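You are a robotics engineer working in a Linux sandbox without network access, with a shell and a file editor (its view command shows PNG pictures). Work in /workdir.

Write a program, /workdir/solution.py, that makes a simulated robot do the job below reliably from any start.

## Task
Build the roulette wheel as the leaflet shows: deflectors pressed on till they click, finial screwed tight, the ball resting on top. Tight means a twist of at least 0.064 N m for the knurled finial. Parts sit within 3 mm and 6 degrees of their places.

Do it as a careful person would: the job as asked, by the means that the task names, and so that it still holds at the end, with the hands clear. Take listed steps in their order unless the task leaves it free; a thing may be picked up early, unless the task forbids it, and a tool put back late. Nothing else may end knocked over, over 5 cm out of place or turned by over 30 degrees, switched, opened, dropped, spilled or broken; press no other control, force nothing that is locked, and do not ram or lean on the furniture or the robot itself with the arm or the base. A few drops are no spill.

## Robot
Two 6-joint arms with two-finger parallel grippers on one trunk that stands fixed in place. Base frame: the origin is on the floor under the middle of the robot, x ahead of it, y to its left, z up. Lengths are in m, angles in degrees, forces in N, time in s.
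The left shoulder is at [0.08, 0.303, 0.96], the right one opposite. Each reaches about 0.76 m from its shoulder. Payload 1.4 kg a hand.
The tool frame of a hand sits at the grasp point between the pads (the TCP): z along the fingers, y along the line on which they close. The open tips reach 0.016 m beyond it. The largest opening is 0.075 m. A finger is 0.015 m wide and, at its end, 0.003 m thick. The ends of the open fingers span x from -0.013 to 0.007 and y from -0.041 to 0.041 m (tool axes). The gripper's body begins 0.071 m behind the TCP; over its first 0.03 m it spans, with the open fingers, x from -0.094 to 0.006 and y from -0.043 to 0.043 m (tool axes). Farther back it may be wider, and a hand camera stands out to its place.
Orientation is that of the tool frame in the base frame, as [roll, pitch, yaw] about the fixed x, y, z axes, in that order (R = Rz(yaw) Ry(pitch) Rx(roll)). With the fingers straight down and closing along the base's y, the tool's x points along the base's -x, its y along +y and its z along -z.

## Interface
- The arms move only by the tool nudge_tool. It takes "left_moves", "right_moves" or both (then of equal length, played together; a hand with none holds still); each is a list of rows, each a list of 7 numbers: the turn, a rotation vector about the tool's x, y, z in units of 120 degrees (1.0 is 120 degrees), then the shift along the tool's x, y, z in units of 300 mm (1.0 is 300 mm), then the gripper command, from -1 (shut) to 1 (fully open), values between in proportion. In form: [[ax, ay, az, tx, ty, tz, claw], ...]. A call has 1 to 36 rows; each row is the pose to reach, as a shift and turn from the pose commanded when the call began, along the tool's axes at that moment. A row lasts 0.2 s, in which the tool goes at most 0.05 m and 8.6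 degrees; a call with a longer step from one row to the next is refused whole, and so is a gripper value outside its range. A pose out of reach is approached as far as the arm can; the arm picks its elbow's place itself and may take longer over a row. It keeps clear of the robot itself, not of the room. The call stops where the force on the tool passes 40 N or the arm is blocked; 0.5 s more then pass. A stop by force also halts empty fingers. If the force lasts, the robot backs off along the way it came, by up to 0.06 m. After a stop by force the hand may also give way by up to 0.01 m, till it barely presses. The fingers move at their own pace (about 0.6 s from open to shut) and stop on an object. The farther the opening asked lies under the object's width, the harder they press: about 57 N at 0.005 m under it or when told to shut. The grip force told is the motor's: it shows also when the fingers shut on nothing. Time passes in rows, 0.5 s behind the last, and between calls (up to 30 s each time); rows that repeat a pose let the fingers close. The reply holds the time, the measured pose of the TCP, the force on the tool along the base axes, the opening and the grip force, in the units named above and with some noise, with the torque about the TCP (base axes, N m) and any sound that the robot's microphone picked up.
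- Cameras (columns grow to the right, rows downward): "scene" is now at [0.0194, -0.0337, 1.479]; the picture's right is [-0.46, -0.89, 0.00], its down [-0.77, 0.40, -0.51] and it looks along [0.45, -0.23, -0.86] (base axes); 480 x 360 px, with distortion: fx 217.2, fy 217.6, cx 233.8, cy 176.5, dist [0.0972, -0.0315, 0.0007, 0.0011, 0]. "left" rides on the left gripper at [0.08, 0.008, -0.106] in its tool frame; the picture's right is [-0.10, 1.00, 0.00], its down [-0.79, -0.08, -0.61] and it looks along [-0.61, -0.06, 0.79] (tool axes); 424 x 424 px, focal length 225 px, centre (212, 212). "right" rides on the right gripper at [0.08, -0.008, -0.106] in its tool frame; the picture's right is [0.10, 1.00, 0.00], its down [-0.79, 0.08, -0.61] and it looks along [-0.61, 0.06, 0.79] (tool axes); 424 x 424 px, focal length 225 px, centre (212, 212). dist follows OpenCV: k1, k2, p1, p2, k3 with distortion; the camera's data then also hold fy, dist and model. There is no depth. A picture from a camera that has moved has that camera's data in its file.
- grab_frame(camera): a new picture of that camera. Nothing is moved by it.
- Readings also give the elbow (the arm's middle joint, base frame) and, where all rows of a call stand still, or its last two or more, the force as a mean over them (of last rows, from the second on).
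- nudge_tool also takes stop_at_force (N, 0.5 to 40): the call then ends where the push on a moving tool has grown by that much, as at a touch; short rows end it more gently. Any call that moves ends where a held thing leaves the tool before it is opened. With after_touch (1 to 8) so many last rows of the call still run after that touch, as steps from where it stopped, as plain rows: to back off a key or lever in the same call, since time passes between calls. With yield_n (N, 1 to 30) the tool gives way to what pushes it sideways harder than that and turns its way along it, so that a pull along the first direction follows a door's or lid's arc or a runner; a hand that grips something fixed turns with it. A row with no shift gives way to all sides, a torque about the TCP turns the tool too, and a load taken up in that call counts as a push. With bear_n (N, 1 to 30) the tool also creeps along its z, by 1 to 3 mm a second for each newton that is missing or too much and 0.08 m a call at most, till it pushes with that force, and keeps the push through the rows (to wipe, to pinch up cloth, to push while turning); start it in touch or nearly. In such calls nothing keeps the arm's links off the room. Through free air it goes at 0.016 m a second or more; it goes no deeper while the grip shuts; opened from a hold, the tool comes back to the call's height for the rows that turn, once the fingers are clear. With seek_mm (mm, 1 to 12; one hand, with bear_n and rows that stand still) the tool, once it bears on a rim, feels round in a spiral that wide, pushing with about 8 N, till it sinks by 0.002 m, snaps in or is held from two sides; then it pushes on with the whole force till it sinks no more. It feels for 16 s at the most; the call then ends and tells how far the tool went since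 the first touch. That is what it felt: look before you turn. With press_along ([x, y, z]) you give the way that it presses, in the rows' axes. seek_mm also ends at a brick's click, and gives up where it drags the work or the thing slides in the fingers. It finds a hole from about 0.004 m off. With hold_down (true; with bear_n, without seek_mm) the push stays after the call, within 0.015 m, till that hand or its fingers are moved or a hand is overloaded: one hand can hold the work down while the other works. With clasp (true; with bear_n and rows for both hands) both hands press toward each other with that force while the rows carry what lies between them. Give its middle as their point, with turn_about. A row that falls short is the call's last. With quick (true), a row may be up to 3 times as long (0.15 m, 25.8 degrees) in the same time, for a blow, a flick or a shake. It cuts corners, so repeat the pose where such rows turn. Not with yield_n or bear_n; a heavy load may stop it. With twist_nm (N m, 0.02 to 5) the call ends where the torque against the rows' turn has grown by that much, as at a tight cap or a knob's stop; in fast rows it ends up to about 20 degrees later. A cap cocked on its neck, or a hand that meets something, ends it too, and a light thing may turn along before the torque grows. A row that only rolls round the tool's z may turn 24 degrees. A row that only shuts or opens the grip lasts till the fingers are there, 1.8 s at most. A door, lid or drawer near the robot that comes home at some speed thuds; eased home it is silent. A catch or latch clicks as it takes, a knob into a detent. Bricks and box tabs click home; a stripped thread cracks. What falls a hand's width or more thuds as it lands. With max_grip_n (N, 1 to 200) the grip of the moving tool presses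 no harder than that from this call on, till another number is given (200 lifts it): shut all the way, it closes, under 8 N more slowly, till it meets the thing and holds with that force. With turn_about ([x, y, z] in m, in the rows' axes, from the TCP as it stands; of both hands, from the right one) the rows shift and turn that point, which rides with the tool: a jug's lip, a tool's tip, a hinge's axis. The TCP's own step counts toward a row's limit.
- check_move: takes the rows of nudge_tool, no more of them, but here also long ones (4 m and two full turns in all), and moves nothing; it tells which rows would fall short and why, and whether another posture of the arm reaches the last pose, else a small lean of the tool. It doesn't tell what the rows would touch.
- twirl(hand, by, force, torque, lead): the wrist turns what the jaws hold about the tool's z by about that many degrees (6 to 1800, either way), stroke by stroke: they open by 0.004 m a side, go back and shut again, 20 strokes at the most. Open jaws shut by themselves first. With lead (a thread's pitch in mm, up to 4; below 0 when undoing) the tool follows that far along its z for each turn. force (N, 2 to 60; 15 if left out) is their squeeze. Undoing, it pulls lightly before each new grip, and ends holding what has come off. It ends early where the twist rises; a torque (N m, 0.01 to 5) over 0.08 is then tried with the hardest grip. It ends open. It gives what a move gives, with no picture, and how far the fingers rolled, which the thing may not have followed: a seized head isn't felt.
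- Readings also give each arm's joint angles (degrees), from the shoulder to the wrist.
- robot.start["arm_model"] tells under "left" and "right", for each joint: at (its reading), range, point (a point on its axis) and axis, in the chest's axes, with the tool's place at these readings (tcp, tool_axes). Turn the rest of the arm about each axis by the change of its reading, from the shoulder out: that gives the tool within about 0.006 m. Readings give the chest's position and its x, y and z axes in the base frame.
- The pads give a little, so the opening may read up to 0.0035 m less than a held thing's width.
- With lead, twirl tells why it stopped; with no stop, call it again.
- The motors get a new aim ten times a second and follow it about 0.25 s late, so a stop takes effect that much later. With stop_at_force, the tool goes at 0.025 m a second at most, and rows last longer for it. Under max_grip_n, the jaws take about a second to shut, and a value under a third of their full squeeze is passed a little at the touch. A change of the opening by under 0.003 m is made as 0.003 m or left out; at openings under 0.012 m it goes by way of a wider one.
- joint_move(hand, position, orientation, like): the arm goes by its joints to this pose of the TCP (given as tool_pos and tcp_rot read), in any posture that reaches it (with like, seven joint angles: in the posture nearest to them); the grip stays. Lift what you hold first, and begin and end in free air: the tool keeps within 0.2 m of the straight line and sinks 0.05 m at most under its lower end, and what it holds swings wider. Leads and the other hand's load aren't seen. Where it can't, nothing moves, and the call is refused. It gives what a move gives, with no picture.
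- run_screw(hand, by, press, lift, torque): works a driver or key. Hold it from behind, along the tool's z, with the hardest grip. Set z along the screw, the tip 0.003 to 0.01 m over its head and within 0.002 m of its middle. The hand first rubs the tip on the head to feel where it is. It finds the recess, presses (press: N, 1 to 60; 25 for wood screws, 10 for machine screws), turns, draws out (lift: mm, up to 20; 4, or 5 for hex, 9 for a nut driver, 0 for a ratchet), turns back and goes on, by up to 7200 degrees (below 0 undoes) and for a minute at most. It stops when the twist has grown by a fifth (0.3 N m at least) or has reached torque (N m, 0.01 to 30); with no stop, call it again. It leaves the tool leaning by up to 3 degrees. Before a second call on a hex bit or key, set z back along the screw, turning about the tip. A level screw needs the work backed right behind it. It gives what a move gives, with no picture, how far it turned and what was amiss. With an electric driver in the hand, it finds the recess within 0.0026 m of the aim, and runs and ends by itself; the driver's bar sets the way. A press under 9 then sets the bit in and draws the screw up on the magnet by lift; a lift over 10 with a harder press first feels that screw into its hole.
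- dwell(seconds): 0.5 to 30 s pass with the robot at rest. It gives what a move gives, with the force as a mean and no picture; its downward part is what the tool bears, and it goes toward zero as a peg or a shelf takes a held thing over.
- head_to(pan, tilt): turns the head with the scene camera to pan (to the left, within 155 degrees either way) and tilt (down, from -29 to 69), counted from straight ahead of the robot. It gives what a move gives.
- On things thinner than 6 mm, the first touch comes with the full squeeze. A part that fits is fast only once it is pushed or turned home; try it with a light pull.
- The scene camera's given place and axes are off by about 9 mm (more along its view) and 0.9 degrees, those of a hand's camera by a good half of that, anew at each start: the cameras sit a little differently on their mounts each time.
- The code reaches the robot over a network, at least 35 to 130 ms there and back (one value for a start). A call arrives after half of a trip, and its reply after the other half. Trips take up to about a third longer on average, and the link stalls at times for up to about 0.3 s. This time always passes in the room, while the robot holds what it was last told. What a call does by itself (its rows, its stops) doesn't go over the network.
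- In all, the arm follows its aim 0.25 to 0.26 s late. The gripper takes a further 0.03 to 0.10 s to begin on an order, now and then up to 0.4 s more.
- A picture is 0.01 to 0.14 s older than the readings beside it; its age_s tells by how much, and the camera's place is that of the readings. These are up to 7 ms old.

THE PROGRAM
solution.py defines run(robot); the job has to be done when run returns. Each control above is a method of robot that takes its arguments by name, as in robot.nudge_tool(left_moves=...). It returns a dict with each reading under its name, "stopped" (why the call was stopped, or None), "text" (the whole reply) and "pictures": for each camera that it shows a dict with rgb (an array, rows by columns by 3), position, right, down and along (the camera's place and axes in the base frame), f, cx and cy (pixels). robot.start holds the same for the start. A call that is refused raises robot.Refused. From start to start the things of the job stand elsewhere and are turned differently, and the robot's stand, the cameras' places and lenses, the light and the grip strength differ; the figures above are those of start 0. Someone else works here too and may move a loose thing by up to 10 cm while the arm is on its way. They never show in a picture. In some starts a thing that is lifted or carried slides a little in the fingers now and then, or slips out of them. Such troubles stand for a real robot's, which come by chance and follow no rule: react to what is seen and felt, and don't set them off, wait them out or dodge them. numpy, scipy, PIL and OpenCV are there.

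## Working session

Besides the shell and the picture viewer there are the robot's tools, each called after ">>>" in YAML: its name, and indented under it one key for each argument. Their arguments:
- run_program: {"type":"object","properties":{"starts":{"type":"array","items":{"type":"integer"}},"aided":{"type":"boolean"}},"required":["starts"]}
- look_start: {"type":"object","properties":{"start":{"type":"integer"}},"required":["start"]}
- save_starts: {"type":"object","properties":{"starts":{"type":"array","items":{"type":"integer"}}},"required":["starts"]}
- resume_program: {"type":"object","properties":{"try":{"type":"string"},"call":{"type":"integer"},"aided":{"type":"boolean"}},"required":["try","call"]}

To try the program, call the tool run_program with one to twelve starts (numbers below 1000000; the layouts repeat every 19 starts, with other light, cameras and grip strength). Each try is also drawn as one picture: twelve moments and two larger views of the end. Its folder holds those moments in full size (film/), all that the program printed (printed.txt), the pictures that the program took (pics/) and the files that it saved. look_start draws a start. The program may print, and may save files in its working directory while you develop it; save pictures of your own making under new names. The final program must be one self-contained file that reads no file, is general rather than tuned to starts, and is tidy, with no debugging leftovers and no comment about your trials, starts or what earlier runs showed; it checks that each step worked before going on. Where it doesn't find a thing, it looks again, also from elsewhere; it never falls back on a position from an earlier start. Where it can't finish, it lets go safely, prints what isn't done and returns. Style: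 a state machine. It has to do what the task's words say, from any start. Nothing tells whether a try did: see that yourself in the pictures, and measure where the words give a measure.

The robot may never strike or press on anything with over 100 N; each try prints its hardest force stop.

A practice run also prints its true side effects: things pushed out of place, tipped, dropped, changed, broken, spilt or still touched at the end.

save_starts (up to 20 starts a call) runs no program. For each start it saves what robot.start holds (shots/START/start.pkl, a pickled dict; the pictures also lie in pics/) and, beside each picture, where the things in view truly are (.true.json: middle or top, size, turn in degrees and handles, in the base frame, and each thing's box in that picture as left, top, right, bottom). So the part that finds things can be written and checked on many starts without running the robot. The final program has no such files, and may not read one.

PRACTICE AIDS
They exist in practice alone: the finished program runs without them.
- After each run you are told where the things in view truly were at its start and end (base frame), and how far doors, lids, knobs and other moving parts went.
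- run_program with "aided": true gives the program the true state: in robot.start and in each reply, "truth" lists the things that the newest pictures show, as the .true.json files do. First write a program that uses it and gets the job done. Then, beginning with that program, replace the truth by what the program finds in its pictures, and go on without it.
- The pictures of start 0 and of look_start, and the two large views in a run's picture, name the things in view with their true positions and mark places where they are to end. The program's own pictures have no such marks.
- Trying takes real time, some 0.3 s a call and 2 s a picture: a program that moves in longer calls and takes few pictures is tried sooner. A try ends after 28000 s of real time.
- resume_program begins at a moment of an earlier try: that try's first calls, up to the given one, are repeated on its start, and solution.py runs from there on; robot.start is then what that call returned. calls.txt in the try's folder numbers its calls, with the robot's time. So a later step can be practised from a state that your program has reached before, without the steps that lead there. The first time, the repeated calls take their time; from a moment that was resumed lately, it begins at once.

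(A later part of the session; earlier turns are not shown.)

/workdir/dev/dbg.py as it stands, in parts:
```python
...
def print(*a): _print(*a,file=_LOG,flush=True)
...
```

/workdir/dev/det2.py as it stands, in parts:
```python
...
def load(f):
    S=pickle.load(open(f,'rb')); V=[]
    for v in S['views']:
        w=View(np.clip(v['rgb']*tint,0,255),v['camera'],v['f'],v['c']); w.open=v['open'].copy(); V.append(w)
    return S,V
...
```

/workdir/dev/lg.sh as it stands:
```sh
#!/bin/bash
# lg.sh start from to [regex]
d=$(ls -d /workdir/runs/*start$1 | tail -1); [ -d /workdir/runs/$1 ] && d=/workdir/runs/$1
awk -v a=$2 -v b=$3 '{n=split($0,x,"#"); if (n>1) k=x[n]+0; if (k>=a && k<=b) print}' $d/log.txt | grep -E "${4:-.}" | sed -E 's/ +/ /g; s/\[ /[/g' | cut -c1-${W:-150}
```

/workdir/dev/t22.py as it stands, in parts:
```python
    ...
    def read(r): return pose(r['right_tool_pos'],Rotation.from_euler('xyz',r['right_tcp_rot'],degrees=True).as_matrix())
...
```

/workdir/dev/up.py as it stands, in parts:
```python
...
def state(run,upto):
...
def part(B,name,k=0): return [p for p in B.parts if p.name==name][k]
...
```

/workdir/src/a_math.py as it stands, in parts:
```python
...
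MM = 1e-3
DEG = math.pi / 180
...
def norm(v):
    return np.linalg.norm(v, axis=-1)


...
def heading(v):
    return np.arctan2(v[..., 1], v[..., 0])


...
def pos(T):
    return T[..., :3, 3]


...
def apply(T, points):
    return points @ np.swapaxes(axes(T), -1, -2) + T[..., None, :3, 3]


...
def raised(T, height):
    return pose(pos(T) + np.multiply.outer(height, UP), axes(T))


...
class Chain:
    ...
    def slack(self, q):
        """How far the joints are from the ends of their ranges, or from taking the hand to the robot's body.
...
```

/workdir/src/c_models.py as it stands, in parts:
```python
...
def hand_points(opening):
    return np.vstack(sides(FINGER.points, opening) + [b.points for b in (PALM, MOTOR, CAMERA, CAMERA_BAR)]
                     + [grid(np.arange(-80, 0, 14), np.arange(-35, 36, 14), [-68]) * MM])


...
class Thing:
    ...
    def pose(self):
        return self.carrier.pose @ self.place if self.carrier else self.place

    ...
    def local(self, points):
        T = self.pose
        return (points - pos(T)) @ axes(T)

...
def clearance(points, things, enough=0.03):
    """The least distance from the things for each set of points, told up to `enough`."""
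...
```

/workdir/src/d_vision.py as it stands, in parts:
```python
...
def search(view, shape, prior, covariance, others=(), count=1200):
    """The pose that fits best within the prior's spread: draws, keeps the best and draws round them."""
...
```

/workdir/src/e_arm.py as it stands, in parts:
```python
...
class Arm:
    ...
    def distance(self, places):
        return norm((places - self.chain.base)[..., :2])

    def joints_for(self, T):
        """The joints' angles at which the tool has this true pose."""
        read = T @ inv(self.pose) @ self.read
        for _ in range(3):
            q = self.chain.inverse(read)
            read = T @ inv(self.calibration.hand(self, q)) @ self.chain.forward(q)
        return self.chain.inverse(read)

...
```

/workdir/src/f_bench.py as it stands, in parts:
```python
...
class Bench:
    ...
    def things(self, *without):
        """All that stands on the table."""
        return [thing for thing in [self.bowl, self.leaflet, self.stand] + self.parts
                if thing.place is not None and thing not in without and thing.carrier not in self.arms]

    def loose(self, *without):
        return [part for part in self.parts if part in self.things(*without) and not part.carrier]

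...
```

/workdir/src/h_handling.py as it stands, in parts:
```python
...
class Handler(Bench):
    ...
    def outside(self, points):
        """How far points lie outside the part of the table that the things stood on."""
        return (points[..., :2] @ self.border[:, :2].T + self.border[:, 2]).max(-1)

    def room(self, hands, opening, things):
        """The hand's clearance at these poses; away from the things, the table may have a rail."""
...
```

```bash
cd /workdir; W=130 dev/lg.sh 82 14 420 'try defl|found defl|close|STATE S|carry|The |No ' | head -70; python3 - <<'E'
import pickle
s,log,_=pickle.load(open('/workdir/runs/061_start82/log.pkl','rb'))
seen={}
for i,(n,kw,r,_) in enumerate(log):
    if n=='grab_frame':
        for t in r.get('truth',[]):
            if 'defl' in t['name'] and t['centre'][2]<0.745: seen.setdefault(tuple(round(x,2) for x in t['centre'][:2]),[]).append(i+1)
for k,v in seen.items(): print(k,v[0],v[-1],len(v))
E
```

```text
STATE SURVEY 13 4.20 cpu 3 #14
close 1.47 #71
close 1.56 #74
close 0.43 #77
try deflector [0.27 0.28 0.74] 0.00 [True] #77
close 0.54 #79
found deflector [0.27 0.28 0.74] 0.01 #79
try deflector [0.55 0.21 0.74] 0.00 [True, False] #79
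close 0.35 #81
found deflector [0.55 0.21 0.74] 0.00 #81
try deflector [0.32 0.37 0.74] 0.01 [True, False] #81
close 0.27 #83
found deflector [0.32 0.37 0.74] 0.01 #83
try deflector [0.24 0.39 0.74] 0.01 [True] #83
close 0.27 #85
found deflector [0.24 0.39 0.74] 0.01 #85
carry deflector 1.33 left 9.00 seat [-0.1 0. 0.05] #85
The deflector is not where it seemed to be.
STATE SEARCH 13 215.40 cpu 66 #91
try deflector [0.23 0.32 0.74] 0.01 [True] #95
No close look at a possible deflector: the left arm was stopped: out of reach
carry deflector 1.51 left 13.00 seat [-0.1 0. 0.05] #96
carry deflector 1.51 left 13.00 seat [-0.1 0. 0.05] #98
carry deflector 4.04 left -11.00 table [0.39 0.38 0.73] #131
carry deflector 3.99 left -11.00 table [0.39 0.35 0.73] #133
STATE SET_DOWN 12 215.40 cpu 76 #144
carry deflector 2.09 left 17.00 seat [-0. -0.1 0.05] #154
carry deflector 2.09 left 17.00 seat [-0. -0.1 0.05] #156
carry deflector 5.50 left 9.00 table [0.51 0.38 0.73] #190
carry deflector 5.62 left 9.00 table [0.5 0.32 0.73] #192
STATE SET_DOWN 11 215.40 cpu 83 #204
carry deflector 2.73 left 29.00 seat [0. 0.1 0.05] #213
carry deflector 2.74 left 29.00 seat [0. 0.1 0.05] #215
STATE SEARCH 10 215.40 cpu 87 #247
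STATE SURVEY 10 215.40 cpu 87 #247
try deflector [0.23 0.32 0.74] 0.01 [True, True] #304
found deflector [0.23 0.32 0.74] 0.01 #304
carry deflector inf None None table None #304
STATE SEARCH 10 585.00 cpu 105 #306
STATE SURVEY 10 585.00 cpu 105 #306
STATE SEARCH 10 746.60 cpu 116 #367
STATE SURVEY 10 746.60 cpu 116 #367
STATE SEARCH 10 858.60 cpu 126 #417
(0.31, 0.38) 6 85 15
(0.54, 0.23) 6 107 19
(0.24, 0.39) 6 202 68
(0.27, 0.29) 6 142 53
(0.23, 0.33) 91 415 33
(0.39, 0.36) 156 166 5
(0.49, 0.33) 215 225 5
```

```bash
cd /workdir; cat > /tmp/t2.py <<'E'
exec(open('/workdir/dev/up.py').read())
def why(B,p):
  print(p.name,pos(p.pose),heading(p.pose[:,0])/DEG,'outside',B.outside(pos(p.pose)))
  for arm in B.arms:
    hands=(p.pose@p.kind.grasps); H=hands.reshape(-1,4,4); q=arm.joints_for(H); q2=arm.joints_for(raised(H,0.05))
    sl=np.minimum(arm.chain.slack(q),arm.chain.slack(q2)); jl=np.minimum(q-arm.chain.LOW,arm.chain.HIGH-q).min(-1)
    k=np.where(jl>-3*DEG)[0]; print(arm.side,'r',arm.distance(pos(p.pose)),len(k),'in joint range')
    if not len(k): continue
    op=p.kind.width+12*MM; room=B.room(H[k],op,B.things(p)); pts=apply(H[k],hand_points(op))
    for n in np.argsort(-np.minimum(sl[k]*0.2,room))[:7]:
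        i=k[n]; print('  pitch %d'%round(p.kind.pitch[i%len(p.kind.pitch)]/DEG),np.round(q[i]/DEG),'slack %.1f jl %.1f room %.1f'%(sl[i]/DEG,jl[i]/DEG,room[n]*1e3),{t.name:round(float(clearance(pts[n][None],[t])[0])*1e3,1) for t in B.things(p) if clearance(pts[n][None],[t])[0]<0.008})
B=state('061_start82',307); why(B,[p for p in B.loose() if p.name=='deflector'][0])
B=state('061_start74',404); why(B,part(B,'spacer')); p=part(B,'spacer'); print(norm((pos(p.pose)-pos(B.bowl.pose))[:2]),B.leaflet.local(pos(p.pose)))
E
OMP_NUM_THREADS=1 timeout 570 python3 /tmp/t2.py
```

```text
deflector [0.23 0.32 0.74] 75.08452402393365 outside -0.006751123821306798
right r 0.6469078822243453 17 in joint range
  pitch 45 [ 69.  79.  35.  25.  31. -33.] slack 1.0 jl 13.3 room 3.0 {'cone': 3.0}
  pitch 49 [ 68.  74.  47.  15.  34. -31.] slack 1.0 jl 24.6 room -2.5 {'cone': -2.5}
  pitch 53 [ 68.  72.  54.   6.  36. -30.] slack 1.0 jl 32.4 room -5.5 {'cone': -5.5}
  pitch 37 [75. 79. 33. 28.  3. -0.] slack -2.6 jl 10.9 room 12.0 {}
  pitch 57 [ 67.  70.  60.  -3.  39. -28.] slack 1.0 jl 38.5 room -29.1 {'cone': -3.6}
  pitch 41 [75. 72. 48. 15.  3. -0.] slack -2.9 jl 26.5 room -29.8 {}
  pitch 45 [75. 68. 59.  4.  3. -0.] slack -3.3 jl 36.6 room -33.1 {}
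left r 0.17569212802321735 96 in joint range
  pitch -31 [-23.  36. 135.  34.  22.  40.] slack 2.5 jl 39.9 room 12.0 {}
  pitch -27 [-21.  32. 138.  31.  20.  43.] slack 2.4 jl 37.0 room 12.0 {}
  pitch -23 [-19.  29. 141.  28.  18.  45.] slack 2.3 jl 34.2 room 12.0 {}
  pitch -19 [-17.  26. 143.  25.  15.  48.] slack 2.2 jl 31.5 room 12.0 {}
  pitch -35 [-24.  39. 132.  37.  24.  37.] slack 2.7 jl 43.0 room 7.6 {}
  pitch -15 [-15.  22. 146.  23.  13.  51.] slack 2.1 jl 29.1 room 12.0 {}
  pitch -11 [-12.  20. 148.  21.  10.  54.] slack 2.1 jl 26.8 room 12.0 {}
spacer [ 0.64 -0.4   0.74] 0.0022367407400526737 outside -0.24727617744633779
right r 0.5899684149819028 166 in joint range
  pitch 29 [ -6.  74.  39.  42. -20.  42.] slack 10.8 jl 17.1 room -13.3 {'bowl': -13.3}
  pitch 33 [ -5.  69.  50.  33. -23.  42.] slack 24.0 jl 27.8 room -14.2 {'bowl': -14.2}
  pitch 25 [ -7.  77.  32.  47. -13.  32.] slack -2.8 jl 9.5 room -14.3 {'bowl': -14.3}
  pitch 53 [-20.  71.  53.  30.  49. -57.] slack 29.5 jl 30.9 room -14.8 {'bowl': -14.8, 'cone': -4.8}
  pitch 29 [ -7.  70.  47.  35. -15.  32.] slack 20.2 jl 24.7 room -15.0 {'bowl': -15.0}
  pitch 49 [-19.  72.  49.  35.  45. -58.] slack 24.6 jl 26.9 room -15.3 {'bowl': -15.3, 'cone': -2.5}
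  pitch 37 [ -4.  66.  58.  26. -25.  41.] slack 33.1 jl 35.9 room -15.4 {'bowl': -15.4}
left r 0.9103962252216812 0 in joint range
0.14766548739233842 [ 0.07 -0.15 -0.  ]
```

```bash
cd /workdir; cat > dev/t_worker.py <<'E'
import glob,pickle,numpy as np,os,re
seen=set()
for d in sorted(glob.glob('/workdir/runs/0[2-9]*')):
    if not os.path.exists(d+'/log.pkl'): continue
    try: s,log,_=pickle.load(open(d+'/log.pkl','rb'))
    except Exception as e: continue
    st=int(d.split('start')[-1]); known={}; grips=[]
    def note(T,i):
        for t in T:
            n=t['name']; c=np.array(t['centre'])
            if c[2]>0.765 and 'bowl' not in n or not re.search('roulette|spacer|bearing|wheel|cone|turret|cross|collar|finial|deflector|stand',n): continue
            K=known.setdefault(n,[])
            if all(np.linalg.norm(c[:2]-k[:2])>0.02 for k in K):
                if len(K)>=(4 if 'defl' in n else 1) and not any(np.linalg.norm(g[:2]-k[:2])<0.03 for g in grips for k in K) and (st,n) not in seen:
                    seen.add((st,n)); k=min(K,key=lambda k:np.linalg.norm(k-c)); b=known['roulette bowl'][-1]
                    print(os.path.basename(d),st%19,i,n,k[:2],c[:2],'by %.0f'%(np.linalg.norm(c-k)*1e3),'to bowl %.0f'%(np.linalg.norm((c-b)[:2])*1e3),'r %.2f'%min(np.linalg.norm(c[:2]-[0.06,y]) for y in(0.3,-0.3)))
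                K.append(c)
    note(s.get('truth') or [],0)
    for i,(n,kw,r,_) in enumerate(log):
        if 'refused' in r: continue
        if 'max_grip_n' in kw: grips.append(np.array(r[('left' if 'left_moves' in kw else 'right')+'_tool_pos']))
        if r.get('truth'): note(r['truth'],i+1)
E
timeout 570 python3 dev/t_worker.py
```

```text
023_start2 2 9 roulette bowl [0.535 0.002] [ 0.571 -0.049] by 62 to bowl 62 r 0.57
031_start16 16 330 wooden cone [ 0.354 -0.079] [ 0.405 -0.136] by 76 to bowl 195 r 0.38
032_start17 17 54 knurled finial [0.408 0.003] [0.409 0.069] by 66 to bowl 404 r 0.42
035_start12 12 7 roulette bowl [ 0.409 -0.33 ] [ 0.416 -0.386] by 56 to bowl 56 r 0.37
036_start15 15 280 ball bearing [ 0.298 -0.679] [ 0.375 -0.38 ] by 309 to bowl 0 r 0.33
036_start5 5 68 wooden cone [ 0.412 -0.03 ] [ 0.371 -0.061] by 51 to bowl 276 r 0.39
037_start0 0 382 roulette bowl [ 0.434 -0.383] [ 0.522 -0.236] by 171 to bowl 171 r 0.47
037_start0 0 384 knurled finial [ 0.581 -0.119] [ 0.595 -0.104] by 21 to bowl 151 r 0.57
037_start0 0 386 cross handle [ 0.44 -0.15] [ 0.445 -0.106] by 44 to bowl 113 r 0.43
037_start0 0 388 brass turret [ 0.41 -0.05] [ 0.373 -0.01 ] by 54 to bowl 131 r 0.43
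037_start1 1 356 roulette bowl [ 0.393 -0.383] [ 0.332 -0.559] by 187 to bowl 186 r 0.38
037_start1 1 368 numbered wheel [ 0.45  -0.681] [ 0.499 -0.695] by 51 to bowl 148 r 0.59
037_start11 11 127 diamond deflector [0.47  0.117] [0.414 0.134] by 59 to bowl 466 r 0.39
037_start8 8 420 roulette bowl [ 0.425 -0.33 ] [ 0.468 -0.505] by 181 to bowl 180 r 0.46
037_start8 8 420 ball stand [ 0.374 -0.513] [ 0.357 -0.545] by 36 to bowl 118 r 0.39
037_start8 8 447 numbered wheel [ 0.526 -0.684] [ 0.545 -0.7  ] by 25 to bowl 194 r 0.63
037_start8 8 455 wooden cone [ 0.364 -0.064] [ 0.355 -0.03 ] by 35 to bowl 142 r 0.40
040_start0 0 200 white spacer [ 0.35  -0.636] [ 0.415 -0.562] by 98 to bowl 180 r 0.44
040_start15 15 22 numbered wheel [ 0.444 -0.718] [ 0.483 -0.672] by 60 to bowl 311 r 0.56
042_start1 1 119 diamond deflector [ 0.459 -0.181] [ 0.484 -0.233] by 58 to bowl 175 r 0.43
042_start6 6 86 wooden cone [0.317 0.171] [0.222 0.186] by 96 to bowl 316 r 0.20
044_start44 6 220 cross handle [0.441 0.262] [0.459 0.286] by 30 to bowl 257 r 0.40
045_start48 10 68 brass turret [0.449 0.03 ] [0.37  0.018] by 80 to bowl 380 r 0.42
046_start41 3 122 cross handle [ 0.421 -0.065] [ 0.47  -0.102] by 61 to bowl 238 r 0.46
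046_start47 9 59 wooden cone [ 0.438 -0.068] [ 0.387 -0.041] by 58 to bowl 285 r 0.42
046_start48 10 73 numbered wheel [ 0.567 -0.615] [ 0.559 -0.657] by 43 to bowl 326 r 0.61
047_start54 16 9 roulette bowl [ 0.425 -0.33 ] [ 0.419 -0.397] by 67 to bowl 67 r 0.37
047_start55 17 61 numbered wheel [ 0.588 -0.67 ] [ 0.557 -0.668] by 31 to bowl 348 r 0.62
047_start67 10 57 numbered wheel [ 0.567 -0.615] [ 0.56 -0.67] by 55 to bowl 339 r 0.62
058_start9 9 59 ball bearing [ 0.305 -0.555] [ 0.323 -0.64 ] by 87 to bowl 343 r 0.43
060_start13 13 205 numbered wheel [ 0.772 -0.138] [ 0.747 -0.145] by 26 to bowl 240 r 0.70
060_start2 2 217 numbered wheel [ 0.789 -0.128] [ 0.757 -0.132] by 32 to bowl 259 r 0.72
061_start70 13 388 numbered wheel [ 0.772 -0.138] [ 0.747 -0.159] by 33 to bowl 249 r 0.70
061_start72 15 52 numbered wheel [ 0.444 -0.718] [ 0.445 -0.78 ] by 62 to bowl 406 r 0.62
061_start72 15 362 ball bearing [ 0.298 -0.679] [ 0.375 -0.38 ] by 309 to bowl 0 r 0.33
061_start73 16 55 diamond deflector [ 0.484 -0.001] [0.568 0.013] by 85 to bowl 372 r 0.58
061_start74 17 9 roulette bowl [ 0.475 -0.33 ] [ 0.551 -0.279] by 92 to bowl 92 r 0.49
061_start78 2 393 numbered wheel [ 0.789 -0.128] [ 0.753 -0.128] by 36 to bowl 254 r 0.71
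061_start82 6 86 diamond deflector [0.27  0.288] [0.23  0.326] by 55 to bowl 398 r 0.17
061_start83 7 9 roulette bowl [0.554 0.011] [ 0.599 -0.012] by 51 to bowl 51 r 0.61
```

```bash
cd /workdir; wc -l src/*.py; cat mk.sh; cat src/a_math.py src/a_trace.py
```

```text
   215 src/a_math.py
     4 src/a_trace.py
   154 src/b_shapes.py
   206 src/c_models.py
   357 src/d_vision.py
   298 src/e_arm.py
   355 src/f_bench.py
   337 src/h_handling.py
   260 src/k_fitting.py
   163 src/z_machine.py
  2349 total
#!/bin/bash
# usage: mk.sh [dev files...]   builds solution.py
cd /workdir
cat src/[a-z]_*.py > solution.py
for f in "$@"; do cat dev/$f.py >> solution.py; done
python3 -m py_compile solution.py && wc -l solution.py
"""Builds the roulette wheel of the leaflet.

Lengths are in metres and angles in radians.  A pose is a 4 x 4 matrix; "true" poses are those in
the table's frame, as the cameras measure them, "read" poses those that the motors report.
"""
import math
from dataclasses import dataclass
from enum import Enum

import cv2
import numpy as np
from scipy.spatial import ConvexHull, KDTree
from scipy.spatial.transform import Rotation

MM = 1e-3
DEG = math.pi / 180
TABLE = 0.735
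PLATE_CORNER = np.array([0.16, 0.44, 0.85])    # of the plate on which the arms stand
UP = np.array([0.0, 0.0, 1.0])


# ------------------------------------------------------------------------------------ geometry

def norm(v):
    return np.linalg.norm(v, axis=-1)


def unit(v):
    return v / (norm(v)[..., None] + 1e-12)


def dot(a, b):
    return (a * b).sum(-1)


def wrap(angle, period=2 * math.pi):
    return (angle + period / 2) % period - period / 2


def heading(v):
    return np.arctan2(v[..., 1], v[..., 0])


def level(angle):
    """The horizontal unit vector with this heading."""
    return np.stack([np.cos(angle), np.sin(angle), np.zeros_like(angle, float)], -1)


def rot(vector):
    vector = np.array(vector, float)
    return Rotation.from_rotvec(vector.reshape(-1, 3)).as_matrix().reshape(*vector.shape, 3)


def rotvec(R):
    return Rotation.from_matrix(R.reshape(-1, 3, 3).copy()).as_rotvec().reshape(R.shape[:-1])


def pose(p=(0, 0, 0), R=np.eye(3)):
    p = np.asarray(p, float)
    T = np.zeros(np.broadcast_shapes(p.shape[:-1], R.shape[:-2]) + (4, 4))
    T[..., :3, :3], T[..., :3, 3], T[..., 3, 3] = R, p, 1
    return T


def pos(T):
    return T[..., :3, 3]


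def axes(T):
    return T[..., :3, :3]


def inv(T):
    R = np.swapaxes(axes(T), -1, -2)
    return pose(-(R @ T[..., :3, 3:])[..., 0], R)


def apply(T, points):
    return points @ np.swapaxes(axes(T), -1, -2) + T[..., None, :3, 3]


def moved(T, step):
    """T shifted by step[:3] and turned about its own origin by step[3:], in the outer axes."""
    step = np.asarray(step, float)
    return pose(pos(T) + step[..., :3], rot(step[..., 3:]) @ axes(T))


def gap(A, B):
    """The step that takes pose B to pose A."""
    return np.concatenate([pos(A) - pos(B), rotvec(axes(A) @ np.swapaxes(axes(B), -1, -2))], -1)


def raised(T, height):
    return pose(pos(T) + np.multiply.outer(height, UP), axes(T))


def upright(p, yaw=0.0):
    return pose(p, rot(np.multiply.outer(yaw, UP)))


def tilt_of(T):
    return math.acos(np.clip(T[2, 2], -1, 1))


def hand_axes(yaw, pitch):
    """Fingers down, then tipped by pitch towards the heading yaw; the camera is on the other side."""
    yaw, pitch = np.broadcast_arrays(np.asarray(yaw, float), np.asarray(pitch, float))
    y = level(yaw + math.pi / 2)
    z = np.sin(pitch)[..., None] * level(yaw) - np.cos(pitch)[..., None] * UP
    return np.stack([np.cross(y, z), y, z], -1)


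def grid(*ranges):
    return np.stack(np.meshgrid(*ranges, indexing='ij'), -1).reshape(-1, len(ranges))


def steps(reach, step):
    count = round(reach / step)
    return np.arange(-count, count + 1) * step


def spread(shift, turn):
    return np.repeat([shift, turn], 3).astype(float)


# ---------------------------------------------------------------------------------- kinematics

class Chain:
    """One arm's six joints: swing, shoulder, elbow, wrist pitch, wrist yaw and roll."""
    SHOULDER, UPPER, FORE, ELBOW_BEND, WRIST = 0.02, 0.264, 0.2523, 13.77 * DEG, 0.0741
    TOOL, CAMERA = np.array([0.044, 0.0, 0.1663]), np.array([0.1, 0.0, -0.125])
    HAND = np.vstack([grid([-0.094, 0.006], [-0.046, 0.046], [-0.06]), grid([0], [-0.046, 0.046], [0.016])])
    LOW = np.array([-140, -88, 22, -88, -88, -118]) * DEG
    HIGH = np.array([140, 118, 175, 88, 88, 118]) * DEG
    MASSES = np.array([1.4, 1.0, 0.8, 0.9])

    def __init__(self, base):
        self.base = np.asarray(base, float)

    def frames(self, q):
        """The tool's pose, a point on each joint's axis, and the axes."""
        out, side = level(q[..., 0]), level(q[..., 0] + math.pi / 2)

        def along(angle):
            return np.sin(angle)[..., None] * out + np.cos(angle)[..., None] * UP

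        shoulder = self.base + self.SHOULDER * out
        elbow = shoulder + self.UPPER * along(q[..., 1])
        wrist = elbow + self.FORE * along(q[..., 1] + q[..., 2] - self.ELBOW_BEND)
        link = along(q[..., 1:4].sum(-1))
        centre = wrist + self.WRIST * link
        hinge = np.cross(link, side)
        z = np.cos(q[..., 4:5]) * link + np.sin(q[..., 4:5]) * side
        x = -np.cos(q[..., 5:]) * hinge - np.sin(q[..., 5:]) * np.cross(z, hinge)
        R = np.stack([x, np.cross(z, x), z], -1)
        points = np.stack([self.base + 0 * out, shoulder, elbow, wrist, centre, centre], -2)
        joints = np.stack([UP + 0 * out, side, side, side, hinge, z], -2)
        return pose(centre + R @ self.TOOL, R), points, joints

    def forward(self, q):
        return self.frames(q)[0]

    def jacobian(self, q):
        T, points, joints = self.frames(q)
        return np.hstack([np.cross(joints, pos(T) - points), joints]).T

    def weight_torques(self, q):
        T, points, joints = self.frames(q)
        p = np.moveaxis(points, -2, 0)
        centres = [(p[1] + p[2]) / 2, (p[2] + p[3]) / 2, p[4], (2 * p[4] + pos(T)) / 3]
        torques = np.zeros(q.shape)
        for centre, mass, last in zip(centres, self.MASSES, (2, 3, 4, 6)):
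            torques[..., :last] -= 9.81 * mass * dot(np.cross(centre[..., None, :] - points, UP), joints)[..., :last]
        return torques

    def inverse(self, T):
        """Joint angles with the elbow up; out of reach, the elbow's angle leaves its range."""
        x, z = T[..., :3, 0], T[..., :3, 2]
        centre = pos(T) - axes(T) @ self.TOOL - self.base
        swing = heading(centre)
        out, side = level(swing), level(swing + math.pi / 2)
        lean = np.arctan2(dot(z, out), z[..., 2]) % (2 * math.pi)
        r = dot(centre, out) - self.SHOULDER - self.WRIST * np.sin(lean)
        h = centre[..., 2] - self.WRIST * np.cos(lean)
        cosine = (r * r + h * h - self.UPPER ** 2 - self.FORE ** 2) / (2 * self.UPPER * self.FORE)
        bend = np.arccos(np.clip(cosine, -1, 1))
        shoulder = np.arctan2(r, h) - np.arctan2(self.FORE * np.sin(bend),
                                                 self.UPPER + self.FORE * np.cos(bend))
        elbow = bend + self.ELBOW_BEND - np.maximum(cosine - 1, 0)
        hinge = unit(np.cross(z, side))
        roll = np.arctan2(-dot(x, np.cross(z, hinge)), -dot(x, hinge))
        yaw = np.arcsin(np.clip(dot(z, side), -1, 1))
        return np.stack([swing, shoulder, elbow, lean - shoulder - elbow, yaw, roll], -1)

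    def slack(self, q):
        """How far the joints are from the ends of their ranges, or from taking the hand to the robot's body.

        The camera also keeps out of the space right above the plate, from where it would see nothing else.
        """
        points = apply(self.forward(q), np.vstack([self.CAMERA, self.HAND]))
        beyond = np.stack([points[..., 0], abs(points[..., 1]), points[..., 2]], -1) - PLATE_CORNER
        room = np.min([norm(points[..., 0, :] - self.base) - 0.125, beyond[..., 1:, :].max(-1).min(-1) - 0.018,
                       (beyond[..., 0, :] - 0.08 * UP).max(-1) - 0.03], 0)
        return np.minimum(np.minimum(q - self.LOW, self.HIGH - q).min(-1), room / 0.2)

    @staticmethod
    def strain(q):
        """A cost for a nearly straight elbow, at which the joints' friction reads as a great force."""
        return (np.maximum(52 * DEG - np.maximum(q[..., 2], 25 * DEG), 0) / (14 * DEG)) ** 3

    def bent(self, T):
        """Poses, drawn in where the elbow would be so straight that it gives way."""
        q = self.inverse(T)
        q[:, 2] = np.maximum(q[:, 2], self.ELBOW_BEND)
        return self.forward(q + np.outer(np.maximum(25 * DEG - q[:, 2], 0), [0, -0.49, 1, -0.51, 0, 0]))


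def trace(*items):
    print(*[f'{x:.2f}' if isinstance(x, float) else x for x in items])
```

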